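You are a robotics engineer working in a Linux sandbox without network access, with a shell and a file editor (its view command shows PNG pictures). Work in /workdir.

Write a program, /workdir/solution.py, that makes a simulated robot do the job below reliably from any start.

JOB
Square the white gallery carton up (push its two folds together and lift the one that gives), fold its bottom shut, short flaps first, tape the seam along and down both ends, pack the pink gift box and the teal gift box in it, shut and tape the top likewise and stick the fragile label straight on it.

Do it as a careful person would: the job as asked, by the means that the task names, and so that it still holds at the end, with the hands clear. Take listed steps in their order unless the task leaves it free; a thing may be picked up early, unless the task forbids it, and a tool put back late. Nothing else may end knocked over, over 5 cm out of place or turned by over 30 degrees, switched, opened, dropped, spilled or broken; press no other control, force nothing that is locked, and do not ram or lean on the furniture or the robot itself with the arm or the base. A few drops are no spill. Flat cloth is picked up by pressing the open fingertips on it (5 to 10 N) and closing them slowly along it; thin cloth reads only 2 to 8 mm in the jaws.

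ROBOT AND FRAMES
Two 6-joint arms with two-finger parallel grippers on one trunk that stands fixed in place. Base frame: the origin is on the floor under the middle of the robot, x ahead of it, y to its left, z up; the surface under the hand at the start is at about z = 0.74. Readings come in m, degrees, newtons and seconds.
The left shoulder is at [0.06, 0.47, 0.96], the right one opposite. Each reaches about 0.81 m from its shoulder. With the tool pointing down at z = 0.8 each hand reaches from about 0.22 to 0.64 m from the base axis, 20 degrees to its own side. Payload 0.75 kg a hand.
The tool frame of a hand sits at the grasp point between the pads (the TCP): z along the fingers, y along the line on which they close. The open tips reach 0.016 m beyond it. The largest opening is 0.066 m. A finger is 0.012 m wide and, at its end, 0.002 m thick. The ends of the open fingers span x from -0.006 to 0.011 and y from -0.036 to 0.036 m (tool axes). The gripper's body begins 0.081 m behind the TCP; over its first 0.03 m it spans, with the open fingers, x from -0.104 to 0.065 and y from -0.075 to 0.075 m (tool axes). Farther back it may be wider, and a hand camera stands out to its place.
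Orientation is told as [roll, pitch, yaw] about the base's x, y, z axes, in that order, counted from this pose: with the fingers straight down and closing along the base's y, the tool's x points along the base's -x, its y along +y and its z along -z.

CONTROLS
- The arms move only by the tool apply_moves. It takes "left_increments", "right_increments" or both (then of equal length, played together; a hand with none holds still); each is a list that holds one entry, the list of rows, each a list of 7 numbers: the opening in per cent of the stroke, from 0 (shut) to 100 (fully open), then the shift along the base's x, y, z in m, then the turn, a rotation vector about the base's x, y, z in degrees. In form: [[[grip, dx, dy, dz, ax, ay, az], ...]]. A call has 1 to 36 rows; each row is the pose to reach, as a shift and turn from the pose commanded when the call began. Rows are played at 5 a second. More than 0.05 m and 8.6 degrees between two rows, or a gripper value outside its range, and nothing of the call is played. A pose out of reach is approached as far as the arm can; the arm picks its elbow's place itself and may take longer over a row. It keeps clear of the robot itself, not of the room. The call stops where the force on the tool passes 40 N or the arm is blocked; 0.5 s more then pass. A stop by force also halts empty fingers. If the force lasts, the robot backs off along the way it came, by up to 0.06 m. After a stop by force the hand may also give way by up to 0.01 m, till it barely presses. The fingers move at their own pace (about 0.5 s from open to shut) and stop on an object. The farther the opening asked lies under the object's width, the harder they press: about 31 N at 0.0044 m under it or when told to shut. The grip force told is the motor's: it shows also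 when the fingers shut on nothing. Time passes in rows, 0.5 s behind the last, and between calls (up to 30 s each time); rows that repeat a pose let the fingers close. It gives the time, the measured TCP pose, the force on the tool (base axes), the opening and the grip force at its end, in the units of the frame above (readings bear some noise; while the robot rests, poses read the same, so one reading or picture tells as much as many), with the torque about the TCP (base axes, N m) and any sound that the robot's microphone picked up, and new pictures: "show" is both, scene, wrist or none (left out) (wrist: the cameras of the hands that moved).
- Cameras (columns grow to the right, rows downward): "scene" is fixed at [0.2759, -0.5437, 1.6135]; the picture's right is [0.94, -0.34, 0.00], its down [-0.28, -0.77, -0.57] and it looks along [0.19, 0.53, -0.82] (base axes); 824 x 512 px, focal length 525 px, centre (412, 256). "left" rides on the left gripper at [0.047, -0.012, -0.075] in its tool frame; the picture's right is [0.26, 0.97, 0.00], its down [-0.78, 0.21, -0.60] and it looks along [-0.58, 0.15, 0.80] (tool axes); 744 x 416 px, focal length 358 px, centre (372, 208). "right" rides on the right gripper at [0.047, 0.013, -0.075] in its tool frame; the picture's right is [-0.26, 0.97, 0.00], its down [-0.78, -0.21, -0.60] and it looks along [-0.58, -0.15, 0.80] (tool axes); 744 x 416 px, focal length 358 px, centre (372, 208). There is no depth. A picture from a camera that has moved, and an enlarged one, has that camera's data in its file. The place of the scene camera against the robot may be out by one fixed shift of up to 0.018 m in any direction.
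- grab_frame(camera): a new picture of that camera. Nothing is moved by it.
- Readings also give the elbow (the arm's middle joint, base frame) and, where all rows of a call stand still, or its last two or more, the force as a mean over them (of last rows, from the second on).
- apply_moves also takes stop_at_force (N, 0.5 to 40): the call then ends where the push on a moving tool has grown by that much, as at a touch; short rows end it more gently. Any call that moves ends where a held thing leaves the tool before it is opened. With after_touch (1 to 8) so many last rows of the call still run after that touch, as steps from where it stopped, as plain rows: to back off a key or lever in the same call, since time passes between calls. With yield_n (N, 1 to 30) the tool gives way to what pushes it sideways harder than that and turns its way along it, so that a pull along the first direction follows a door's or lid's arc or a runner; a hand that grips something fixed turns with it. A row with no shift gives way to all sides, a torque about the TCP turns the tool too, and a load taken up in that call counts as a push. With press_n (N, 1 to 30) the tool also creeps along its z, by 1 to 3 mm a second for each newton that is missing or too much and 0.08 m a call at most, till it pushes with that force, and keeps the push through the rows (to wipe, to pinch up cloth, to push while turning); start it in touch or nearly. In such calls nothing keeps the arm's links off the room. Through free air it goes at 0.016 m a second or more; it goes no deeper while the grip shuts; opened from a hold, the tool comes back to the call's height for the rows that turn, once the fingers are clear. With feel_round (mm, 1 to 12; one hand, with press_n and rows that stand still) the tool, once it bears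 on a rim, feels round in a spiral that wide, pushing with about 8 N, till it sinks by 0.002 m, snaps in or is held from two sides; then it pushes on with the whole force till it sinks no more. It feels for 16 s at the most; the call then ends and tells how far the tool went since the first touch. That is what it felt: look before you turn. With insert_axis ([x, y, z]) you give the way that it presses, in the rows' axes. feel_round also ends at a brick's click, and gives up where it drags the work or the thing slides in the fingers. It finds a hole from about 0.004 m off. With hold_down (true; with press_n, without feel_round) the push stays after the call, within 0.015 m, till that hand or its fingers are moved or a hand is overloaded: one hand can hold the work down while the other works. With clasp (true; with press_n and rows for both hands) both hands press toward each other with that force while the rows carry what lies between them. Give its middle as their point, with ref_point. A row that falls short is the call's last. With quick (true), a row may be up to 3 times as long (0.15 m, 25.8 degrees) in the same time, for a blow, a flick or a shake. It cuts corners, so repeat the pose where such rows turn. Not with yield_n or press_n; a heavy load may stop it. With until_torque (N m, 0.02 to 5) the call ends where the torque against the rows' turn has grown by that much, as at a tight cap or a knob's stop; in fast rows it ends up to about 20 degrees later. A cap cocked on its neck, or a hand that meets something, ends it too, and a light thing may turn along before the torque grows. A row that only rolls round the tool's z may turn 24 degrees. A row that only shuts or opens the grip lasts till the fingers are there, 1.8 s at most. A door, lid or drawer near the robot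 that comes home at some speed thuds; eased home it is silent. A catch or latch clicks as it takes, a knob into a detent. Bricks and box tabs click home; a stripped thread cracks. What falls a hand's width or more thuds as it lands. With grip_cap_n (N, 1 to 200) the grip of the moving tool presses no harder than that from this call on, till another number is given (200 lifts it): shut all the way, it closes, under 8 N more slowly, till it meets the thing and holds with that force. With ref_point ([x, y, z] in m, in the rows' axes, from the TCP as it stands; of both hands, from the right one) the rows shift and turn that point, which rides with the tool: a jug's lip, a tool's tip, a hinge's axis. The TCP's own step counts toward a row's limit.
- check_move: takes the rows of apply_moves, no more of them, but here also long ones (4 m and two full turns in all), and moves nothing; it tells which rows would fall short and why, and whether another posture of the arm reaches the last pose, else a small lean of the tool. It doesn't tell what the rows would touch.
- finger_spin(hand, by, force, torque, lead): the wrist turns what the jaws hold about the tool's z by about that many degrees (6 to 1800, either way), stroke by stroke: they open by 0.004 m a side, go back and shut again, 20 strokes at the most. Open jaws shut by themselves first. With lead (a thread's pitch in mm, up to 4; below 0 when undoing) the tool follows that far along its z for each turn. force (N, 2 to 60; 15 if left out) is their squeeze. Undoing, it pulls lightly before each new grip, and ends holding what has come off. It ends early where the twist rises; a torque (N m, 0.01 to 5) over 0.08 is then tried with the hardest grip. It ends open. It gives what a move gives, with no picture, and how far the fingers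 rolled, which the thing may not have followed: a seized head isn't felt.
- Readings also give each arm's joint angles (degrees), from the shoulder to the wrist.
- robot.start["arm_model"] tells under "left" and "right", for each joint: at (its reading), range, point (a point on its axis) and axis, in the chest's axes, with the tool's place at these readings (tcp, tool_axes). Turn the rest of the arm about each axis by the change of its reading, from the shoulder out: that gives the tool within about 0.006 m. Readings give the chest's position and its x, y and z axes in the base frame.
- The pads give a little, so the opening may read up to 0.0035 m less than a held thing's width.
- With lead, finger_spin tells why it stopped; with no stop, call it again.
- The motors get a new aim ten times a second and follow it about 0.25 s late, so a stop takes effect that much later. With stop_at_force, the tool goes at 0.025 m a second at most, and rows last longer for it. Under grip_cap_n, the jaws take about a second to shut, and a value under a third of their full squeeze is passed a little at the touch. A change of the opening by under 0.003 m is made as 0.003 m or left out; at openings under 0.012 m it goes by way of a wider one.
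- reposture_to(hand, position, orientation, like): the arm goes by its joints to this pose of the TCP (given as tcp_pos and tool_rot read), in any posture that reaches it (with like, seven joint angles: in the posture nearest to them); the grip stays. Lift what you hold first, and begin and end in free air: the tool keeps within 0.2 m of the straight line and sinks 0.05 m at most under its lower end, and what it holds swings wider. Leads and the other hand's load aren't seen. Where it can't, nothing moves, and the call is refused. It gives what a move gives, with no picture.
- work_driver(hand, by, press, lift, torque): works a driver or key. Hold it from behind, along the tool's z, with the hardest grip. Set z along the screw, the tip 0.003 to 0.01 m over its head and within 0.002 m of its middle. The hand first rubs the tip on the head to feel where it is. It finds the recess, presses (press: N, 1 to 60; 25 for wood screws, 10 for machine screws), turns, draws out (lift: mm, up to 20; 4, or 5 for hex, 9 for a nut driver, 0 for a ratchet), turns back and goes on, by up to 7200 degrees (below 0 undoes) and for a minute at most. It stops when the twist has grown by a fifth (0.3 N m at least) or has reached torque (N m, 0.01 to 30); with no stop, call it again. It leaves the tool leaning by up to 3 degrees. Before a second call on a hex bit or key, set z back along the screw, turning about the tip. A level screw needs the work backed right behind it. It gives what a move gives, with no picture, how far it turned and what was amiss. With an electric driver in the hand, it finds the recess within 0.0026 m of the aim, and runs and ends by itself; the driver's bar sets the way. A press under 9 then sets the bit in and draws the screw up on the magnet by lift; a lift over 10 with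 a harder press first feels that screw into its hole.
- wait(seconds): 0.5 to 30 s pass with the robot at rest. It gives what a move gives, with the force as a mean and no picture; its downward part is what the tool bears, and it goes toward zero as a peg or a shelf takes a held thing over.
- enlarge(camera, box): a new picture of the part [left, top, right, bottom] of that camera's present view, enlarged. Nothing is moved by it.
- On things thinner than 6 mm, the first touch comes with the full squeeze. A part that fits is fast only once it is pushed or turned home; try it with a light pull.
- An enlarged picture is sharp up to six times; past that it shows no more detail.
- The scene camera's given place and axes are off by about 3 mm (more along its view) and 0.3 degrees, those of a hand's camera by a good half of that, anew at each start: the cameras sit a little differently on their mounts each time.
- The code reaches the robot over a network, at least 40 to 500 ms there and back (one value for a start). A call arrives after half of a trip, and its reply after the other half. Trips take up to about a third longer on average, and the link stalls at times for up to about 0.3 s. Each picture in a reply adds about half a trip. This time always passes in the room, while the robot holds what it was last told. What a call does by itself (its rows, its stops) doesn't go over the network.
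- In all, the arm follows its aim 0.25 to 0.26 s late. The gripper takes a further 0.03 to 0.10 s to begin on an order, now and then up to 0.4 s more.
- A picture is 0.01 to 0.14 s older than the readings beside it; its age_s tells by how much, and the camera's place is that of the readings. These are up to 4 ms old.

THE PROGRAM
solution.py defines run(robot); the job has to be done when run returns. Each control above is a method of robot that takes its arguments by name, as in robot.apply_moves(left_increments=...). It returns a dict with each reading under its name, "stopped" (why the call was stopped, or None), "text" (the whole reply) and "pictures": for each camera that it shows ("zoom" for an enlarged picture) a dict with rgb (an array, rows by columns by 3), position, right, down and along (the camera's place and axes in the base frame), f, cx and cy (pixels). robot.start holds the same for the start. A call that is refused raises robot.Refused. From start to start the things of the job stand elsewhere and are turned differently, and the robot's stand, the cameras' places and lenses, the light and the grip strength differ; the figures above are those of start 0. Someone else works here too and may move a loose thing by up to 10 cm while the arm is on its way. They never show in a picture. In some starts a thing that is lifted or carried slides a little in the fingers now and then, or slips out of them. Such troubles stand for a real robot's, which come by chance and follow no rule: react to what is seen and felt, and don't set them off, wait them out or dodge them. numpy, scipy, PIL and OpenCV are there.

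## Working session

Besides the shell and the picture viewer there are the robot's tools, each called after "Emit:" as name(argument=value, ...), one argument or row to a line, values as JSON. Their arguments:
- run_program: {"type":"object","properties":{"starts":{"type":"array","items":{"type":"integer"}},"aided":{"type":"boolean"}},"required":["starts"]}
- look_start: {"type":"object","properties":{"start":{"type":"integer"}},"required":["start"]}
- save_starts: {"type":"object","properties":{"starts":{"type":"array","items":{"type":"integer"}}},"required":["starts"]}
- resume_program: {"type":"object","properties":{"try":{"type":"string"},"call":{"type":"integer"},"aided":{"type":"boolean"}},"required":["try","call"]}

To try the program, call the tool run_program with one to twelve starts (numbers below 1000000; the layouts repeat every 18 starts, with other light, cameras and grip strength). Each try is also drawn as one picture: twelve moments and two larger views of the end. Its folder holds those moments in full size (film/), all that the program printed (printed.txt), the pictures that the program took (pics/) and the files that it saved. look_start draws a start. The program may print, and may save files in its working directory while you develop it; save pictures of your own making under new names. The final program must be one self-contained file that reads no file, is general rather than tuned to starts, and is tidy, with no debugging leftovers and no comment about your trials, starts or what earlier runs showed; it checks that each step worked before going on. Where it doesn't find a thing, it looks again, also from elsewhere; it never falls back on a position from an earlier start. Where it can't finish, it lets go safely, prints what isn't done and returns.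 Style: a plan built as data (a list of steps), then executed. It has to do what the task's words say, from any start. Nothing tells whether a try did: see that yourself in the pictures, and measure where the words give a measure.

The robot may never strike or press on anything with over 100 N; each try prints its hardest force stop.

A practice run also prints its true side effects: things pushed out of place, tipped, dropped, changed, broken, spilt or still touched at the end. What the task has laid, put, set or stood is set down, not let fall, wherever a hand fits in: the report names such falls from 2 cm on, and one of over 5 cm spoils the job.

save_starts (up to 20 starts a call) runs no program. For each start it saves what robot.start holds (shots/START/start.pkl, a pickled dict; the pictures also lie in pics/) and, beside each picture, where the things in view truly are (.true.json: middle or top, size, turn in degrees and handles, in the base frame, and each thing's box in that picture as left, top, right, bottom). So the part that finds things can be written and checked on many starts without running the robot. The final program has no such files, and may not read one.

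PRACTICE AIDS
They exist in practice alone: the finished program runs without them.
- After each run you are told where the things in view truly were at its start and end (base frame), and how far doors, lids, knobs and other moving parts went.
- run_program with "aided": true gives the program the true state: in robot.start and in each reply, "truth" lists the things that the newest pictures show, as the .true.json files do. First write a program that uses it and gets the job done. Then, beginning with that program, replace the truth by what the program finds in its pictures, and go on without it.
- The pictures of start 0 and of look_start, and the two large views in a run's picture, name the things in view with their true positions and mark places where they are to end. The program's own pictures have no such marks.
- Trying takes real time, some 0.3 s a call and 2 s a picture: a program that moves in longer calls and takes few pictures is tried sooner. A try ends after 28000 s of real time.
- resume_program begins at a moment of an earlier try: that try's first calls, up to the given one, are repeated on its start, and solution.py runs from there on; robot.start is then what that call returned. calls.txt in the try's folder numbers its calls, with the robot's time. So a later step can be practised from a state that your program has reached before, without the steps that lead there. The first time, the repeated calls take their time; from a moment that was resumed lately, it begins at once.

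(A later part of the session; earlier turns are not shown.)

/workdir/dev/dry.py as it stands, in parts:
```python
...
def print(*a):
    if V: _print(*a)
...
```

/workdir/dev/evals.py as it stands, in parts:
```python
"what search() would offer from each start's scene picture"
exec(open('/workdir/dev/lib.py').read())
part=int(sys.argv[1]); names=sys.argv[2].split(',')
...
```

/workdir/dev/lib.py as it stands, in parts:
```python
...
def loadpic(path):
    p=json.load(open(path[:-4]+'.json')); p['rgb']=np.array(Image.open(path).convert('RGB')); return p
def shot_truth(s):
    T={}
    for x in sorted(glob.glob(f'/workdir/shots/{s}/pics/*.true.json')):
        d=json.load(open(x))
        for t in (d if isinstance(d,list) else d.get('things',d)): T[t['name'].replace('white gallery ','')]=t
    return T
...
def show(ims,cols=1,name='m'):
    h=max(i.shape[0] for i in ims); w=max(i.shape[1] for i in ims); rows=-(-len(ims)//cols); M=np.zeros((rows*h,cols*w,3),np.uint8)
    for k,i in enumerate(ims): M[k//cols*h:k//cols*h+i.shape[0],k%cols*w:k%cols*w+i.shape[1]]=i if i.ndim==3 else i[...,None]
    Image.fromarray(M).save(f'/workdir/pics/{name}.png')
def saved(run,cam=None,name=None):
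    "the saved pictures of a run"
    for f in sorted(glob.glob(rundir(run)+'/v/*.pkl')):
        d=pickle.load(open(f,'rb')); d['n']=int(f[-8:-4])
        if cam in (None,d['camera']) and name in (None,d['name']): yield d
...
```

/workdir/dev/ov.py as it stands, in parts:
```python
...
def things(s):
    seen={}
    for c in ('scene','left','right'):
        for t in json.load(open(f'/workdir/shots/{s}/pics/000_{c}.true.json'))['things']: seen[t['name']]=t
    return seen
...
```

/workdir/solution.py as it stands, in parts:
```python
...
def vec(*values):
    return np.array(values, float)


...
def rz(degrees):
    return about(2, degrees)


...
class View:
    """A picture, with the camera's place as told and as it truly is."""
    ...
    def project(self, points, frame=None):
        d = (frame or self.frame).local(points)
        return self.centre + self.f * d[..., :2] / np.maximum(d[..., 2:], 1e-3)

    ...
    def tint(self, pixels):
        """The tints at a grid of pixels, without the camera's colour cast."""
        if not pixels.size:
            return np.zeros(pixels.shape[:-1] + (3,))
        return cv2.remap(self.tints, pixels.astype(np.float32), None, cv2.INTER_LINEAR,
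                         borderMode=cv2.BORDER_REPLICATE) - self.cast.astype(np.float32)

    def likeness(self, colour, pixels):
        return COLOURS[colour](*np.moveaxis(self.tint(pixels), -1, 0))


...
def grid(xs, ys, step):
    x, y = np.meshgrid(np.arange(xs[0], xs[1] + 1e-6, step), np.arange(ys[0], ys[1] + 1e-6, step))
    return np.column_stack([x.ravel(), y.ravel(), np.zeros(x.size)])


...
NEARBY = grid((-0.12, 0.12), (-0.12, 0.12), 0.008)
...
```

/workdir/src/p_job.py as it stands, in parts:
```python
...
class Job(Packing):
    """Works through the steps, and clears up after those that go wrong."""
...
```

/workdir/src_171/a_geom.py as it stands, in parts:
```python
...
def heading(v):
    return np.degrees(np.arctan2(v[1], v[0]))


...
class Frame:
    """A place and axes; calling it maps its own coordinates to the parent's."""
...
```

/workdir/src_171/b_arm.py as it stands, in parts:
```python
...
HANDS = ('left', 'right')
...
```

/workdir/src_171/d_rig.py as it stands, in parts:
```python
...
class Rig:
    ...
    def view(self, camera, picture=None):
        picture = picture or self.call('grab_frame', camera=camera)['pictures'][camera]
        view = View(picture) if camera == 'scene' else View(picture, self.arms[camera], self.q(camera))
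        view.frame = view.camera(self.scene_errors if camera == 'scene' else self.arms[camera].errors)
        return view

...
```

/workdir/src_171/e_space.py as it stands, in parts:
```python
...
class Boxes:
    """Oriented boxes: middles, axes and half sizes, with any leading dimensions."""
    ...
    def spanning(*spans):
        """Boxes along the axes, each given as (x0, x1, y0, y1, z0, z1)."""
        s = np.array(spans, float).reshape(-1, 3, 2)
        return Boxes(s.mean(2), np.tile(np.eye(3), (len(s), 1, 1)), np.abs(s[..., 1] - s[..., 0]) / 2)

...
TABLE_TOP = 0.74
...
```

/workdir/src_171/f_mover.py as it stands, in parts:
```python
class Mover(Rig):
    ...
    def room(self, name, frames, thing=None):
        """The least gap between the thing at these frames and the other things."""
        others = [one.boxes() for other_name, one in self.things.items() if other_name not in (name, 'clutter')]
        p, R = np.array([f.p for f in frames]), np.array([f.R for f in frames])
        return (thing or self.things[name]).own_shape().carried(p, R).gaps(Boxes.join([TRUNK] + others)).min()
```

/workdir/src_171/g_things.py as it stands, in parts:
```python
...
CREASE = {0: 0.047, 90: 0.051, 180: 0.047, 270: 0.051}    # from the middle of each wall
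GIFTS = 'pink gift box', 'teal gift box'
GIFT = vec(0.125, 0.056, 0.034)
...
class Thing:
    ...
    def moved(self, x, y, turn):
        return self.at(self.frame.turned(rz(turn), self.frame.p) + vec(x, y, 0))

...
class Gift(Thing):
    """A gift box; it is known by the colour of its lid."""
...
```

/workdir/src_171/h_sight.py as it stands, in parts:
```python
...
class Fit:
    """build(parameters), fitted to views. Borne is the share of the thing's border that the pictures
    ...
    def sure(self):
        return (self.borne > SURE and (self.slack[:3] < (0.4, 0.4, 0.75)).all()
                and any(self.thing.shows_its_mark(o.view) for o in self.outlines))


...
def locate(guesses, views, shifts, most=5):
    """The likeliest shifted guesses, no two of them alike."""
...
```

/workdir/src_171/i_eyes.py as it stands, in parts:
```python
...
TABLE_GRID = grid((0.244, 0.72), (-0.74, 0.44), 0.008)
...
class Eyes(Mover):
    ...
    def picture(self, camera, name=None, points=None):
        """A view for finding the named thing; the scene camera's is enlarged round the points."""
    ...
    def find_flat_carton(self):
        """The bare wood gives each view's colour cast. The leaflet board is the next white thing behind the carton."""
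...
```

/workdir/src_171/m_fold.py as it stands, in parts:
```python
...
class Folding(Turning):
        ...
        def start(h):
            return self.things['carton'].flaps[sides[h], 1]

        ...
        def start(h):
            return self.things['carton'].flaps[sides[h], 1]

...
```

```bash
cd /workdir; cat > /tmp/t.py <<'E'
exec(open('/workdir/dev/lib.py').read())
class R: Refused=Exception
R.start=pickle.load(open('shots/167/start.pkl','rb'))
T=shot_truth(167)
for k,t in T.items(): print(k,t.get('centre'),t.get('yaw'),t.get('size'))
g=Job(R); P='runs/171_start167/pics/'
g.overview=g.view('scene',loadpic(P+'003_scene.png'))
pic=loadpic(P+'003_scene.png')
g.call=lambda *a,**k:{'pictures':{'scene':pic,'zoom':pic}}
g.clear_view=lambda *a,**k:None
import inspect as I
for h in HANDS: pass
print(g.things.keys())
g.find_flat_carton()
print('carton',g.things['carton'].frame.p,'board',g.things['board'].frame.p,'cast',g.casts)
v=g.picture('scene','teal gift box'); v.arms=v.blockers=Boxes.spanning((5,6,5,6,5,6))
for name in GIFTS:
    th=Gift(Frame(Z*TABLE_TOP),name.split()[0])
    guesses=[th.moved(0,0,t) for t in range(-90,90,10)]
    for gs in locate(guesses,[v],TABLE_GRID):
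        f=Fit(gs.varied,gs.spread,[v])
        print(name,f.thing.frame.p.round(3),round(heading(f.thing.frame.R[:,0])),round(f.borne,2),f.sure(),round(g.room(name,[f.thing.frame],f.thing),3))
E
timeout 200 python3 /tmp/t.py
```

```text
carton [0.42, -0.12, 0.742] -90.0 [0.2, 0.101, 0.004]
pink gift box [0.33, 0.139, 0.757] -87.0 [0.125, 0.056, 0.034]
carton inside None -90.0 [0.188, 0.128]
teal gift box [0.414, 0.127, 0.757] -99.0 [0.125, 0.056, 0.034]
fragile label [0.522, 0.158, 0.815] -79.0 [0.076, 0.114, 0.0]
label feeder [0.548, 0.163, 0.777] -79.0 [0.12, 0.118, 0.075]
carton left bottom flap [0.338, -0.09, 0.748] None None
carton front bottom flap [0.334, -0.12, 0.742] None None
carton back bottom flap [0.334, -0.26, 0.751] None None
carton left wall [0.42, -0.09, 0.748] None None
carton back wall [0.42, -0.26, 0.751] None None
carton left top flap [0.502, -0.09, 0.748] None None
carton front top flap [0.506, -0.12, 0.742] None None
carton back top flap [0.506, -0.26, 0.751] None None
dict_keys(['clutter'])
carton [ 0.42001916 -0.20724195  0.74594296] board [0.69001916 0.         0.74      ] cast {'scene': array([ 0.        ,  0.03799395, -0.02297719])}
pink gift box [0.329 0.13  0.74 ] -87 1.0 True 0.05
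pink gift box [0.329 0.13  0.74 ] 93 1.0 True 0.05
pink gift box [0.362 0.166 0.74 ] 3 0.44 False 0.05
pink gift box [0.349 0.143 0.74 ] -63 0.32 False 0.05
pink gift box [0.309 0.138 0.74 ] 60 0.27 False 0.05
teal gift box [0.416 0.117 0.74 ] 81 0.73 True 0.05
teal gift box [0.416 0.118 0.74 ] -99 0.73 True 0.05
teal gift box [0.456 0.146 0.74 ] -9 0.39 False 0.05
teal gift box [0.46  0.151 0.74 ] 2 0.46 False 0.05
teal gift box [0.456 0.132 0.74 ] -30 0.32 False 0.05
```

```bash
cd /workdir; grep -n "^SURE" solution.py; cat > /tmp/t2.py <<'E'
exec(open('/workdir/dev/lib.py').read())
P='runs/171_start167/pics/'
none=Boxes.spanning((5,6,5,6,5,6))
true=Gift(Frame(vec(0.414,0.127,0.74),rz(-99)),'teal')
ims=[]
for n in ('091_zoom','100_left','104_left','109_left','118_left','123_left'):
    v=View(loadpic(P+n+'.png')); v.arms=v.blockers=none
    if 'zoom' in n: v.cast=vec(0,0.038,-0.023)
    fs=[Fit(g.varied,g.spread,[v]) for g in locate([true.moved(0,0,t) for t in range(-16,17,8)],[v],NEARBY,2)]
    f=max(fs,key=lambda f:f.merit)
    o=f.outlines[0]
    px=v.project(f.thing.frame(grid((-.055,.055),(-.024,.024),0.004)+Z*0.034))
    print(n,f.thing.frame.p.round(3),round(f.borne,2),f.sure(),f.slack.round(2),'tint',np.median(v.tint(px[None])[0],0).round(2),'like',v.likeness('teal',px[None]).mean().round(2),v.rgb[int(px[40,1]),int(px[40,0])])
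    im=v.rgb.copy()
    for u,s,b in zip(o.pixels,o.side,o.borne):
        if s: cv2.circle(im,tuple(int(round(x)) for x in u),1,(0,255,0) if b else (255,0,0),-1)
    ims.append(im[:512,:824])
show(ims,2,'t167')
E
timeout 200 python3 /tmp/t2.py
```

```text
1112:SURE = 0.7    # the share of a thing's border that has to be borne out
091_zoom [0.416 0.117 0.74 ] 0.64 False [0.04 0.06 0.13] tint [-0.66 -0.5   0.21] like 0.93 [43 82 89]
100_left [0.432 0.114 0.74 ] 0.57 False [0.04 0.05 0.15] tint [-0.63 -0.52  0.22] like 0.75 [44 88 98]
104_left [0.432 0.115 0.74 ] 0.66 False [0.04 0.06 0.14] tint [-0.67 -0.6   0.24] like 0.89 [41 84 91]
109_left [0.432 0.115 0.74 ] 0.69 False [0.04 0.06 0.14] tint [-0.66 -0.6   0.24] like 0.89 [45 90 96]
118_left [0.413 0.113 0.74 ] 0.91 True [0.04 0.04 0.13] tint [-0.73 -0.68  0.26] like 0.8 [39 78 87]
123_left [0.432 0.115 0.74 ] 0.66 False [0.04 0.06 0.14] tint [-0.65 -0.6   0.24] like 0.88 [43 91 98]
```

View /workdir/pics/t167.png

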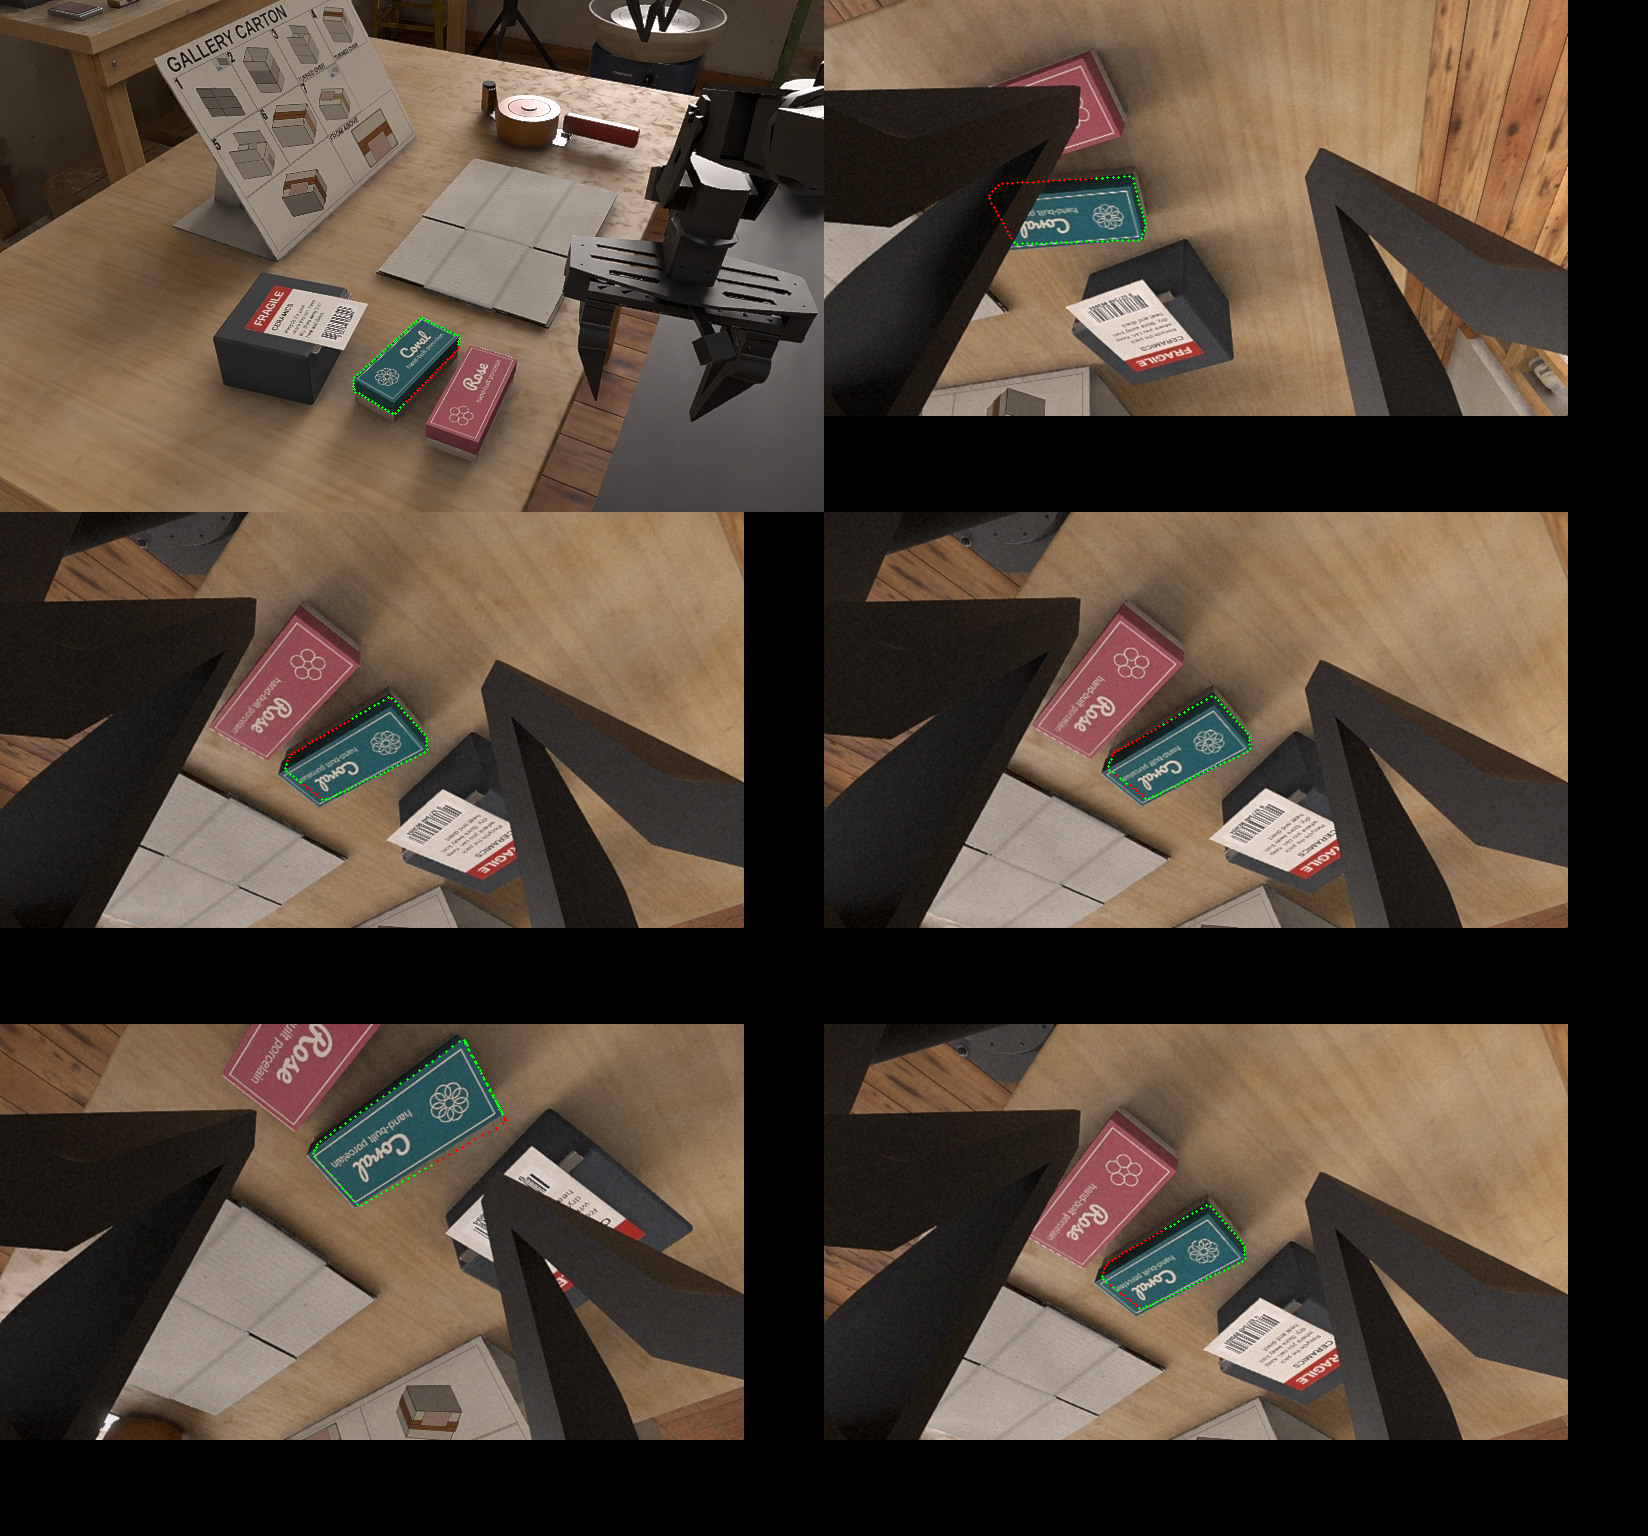

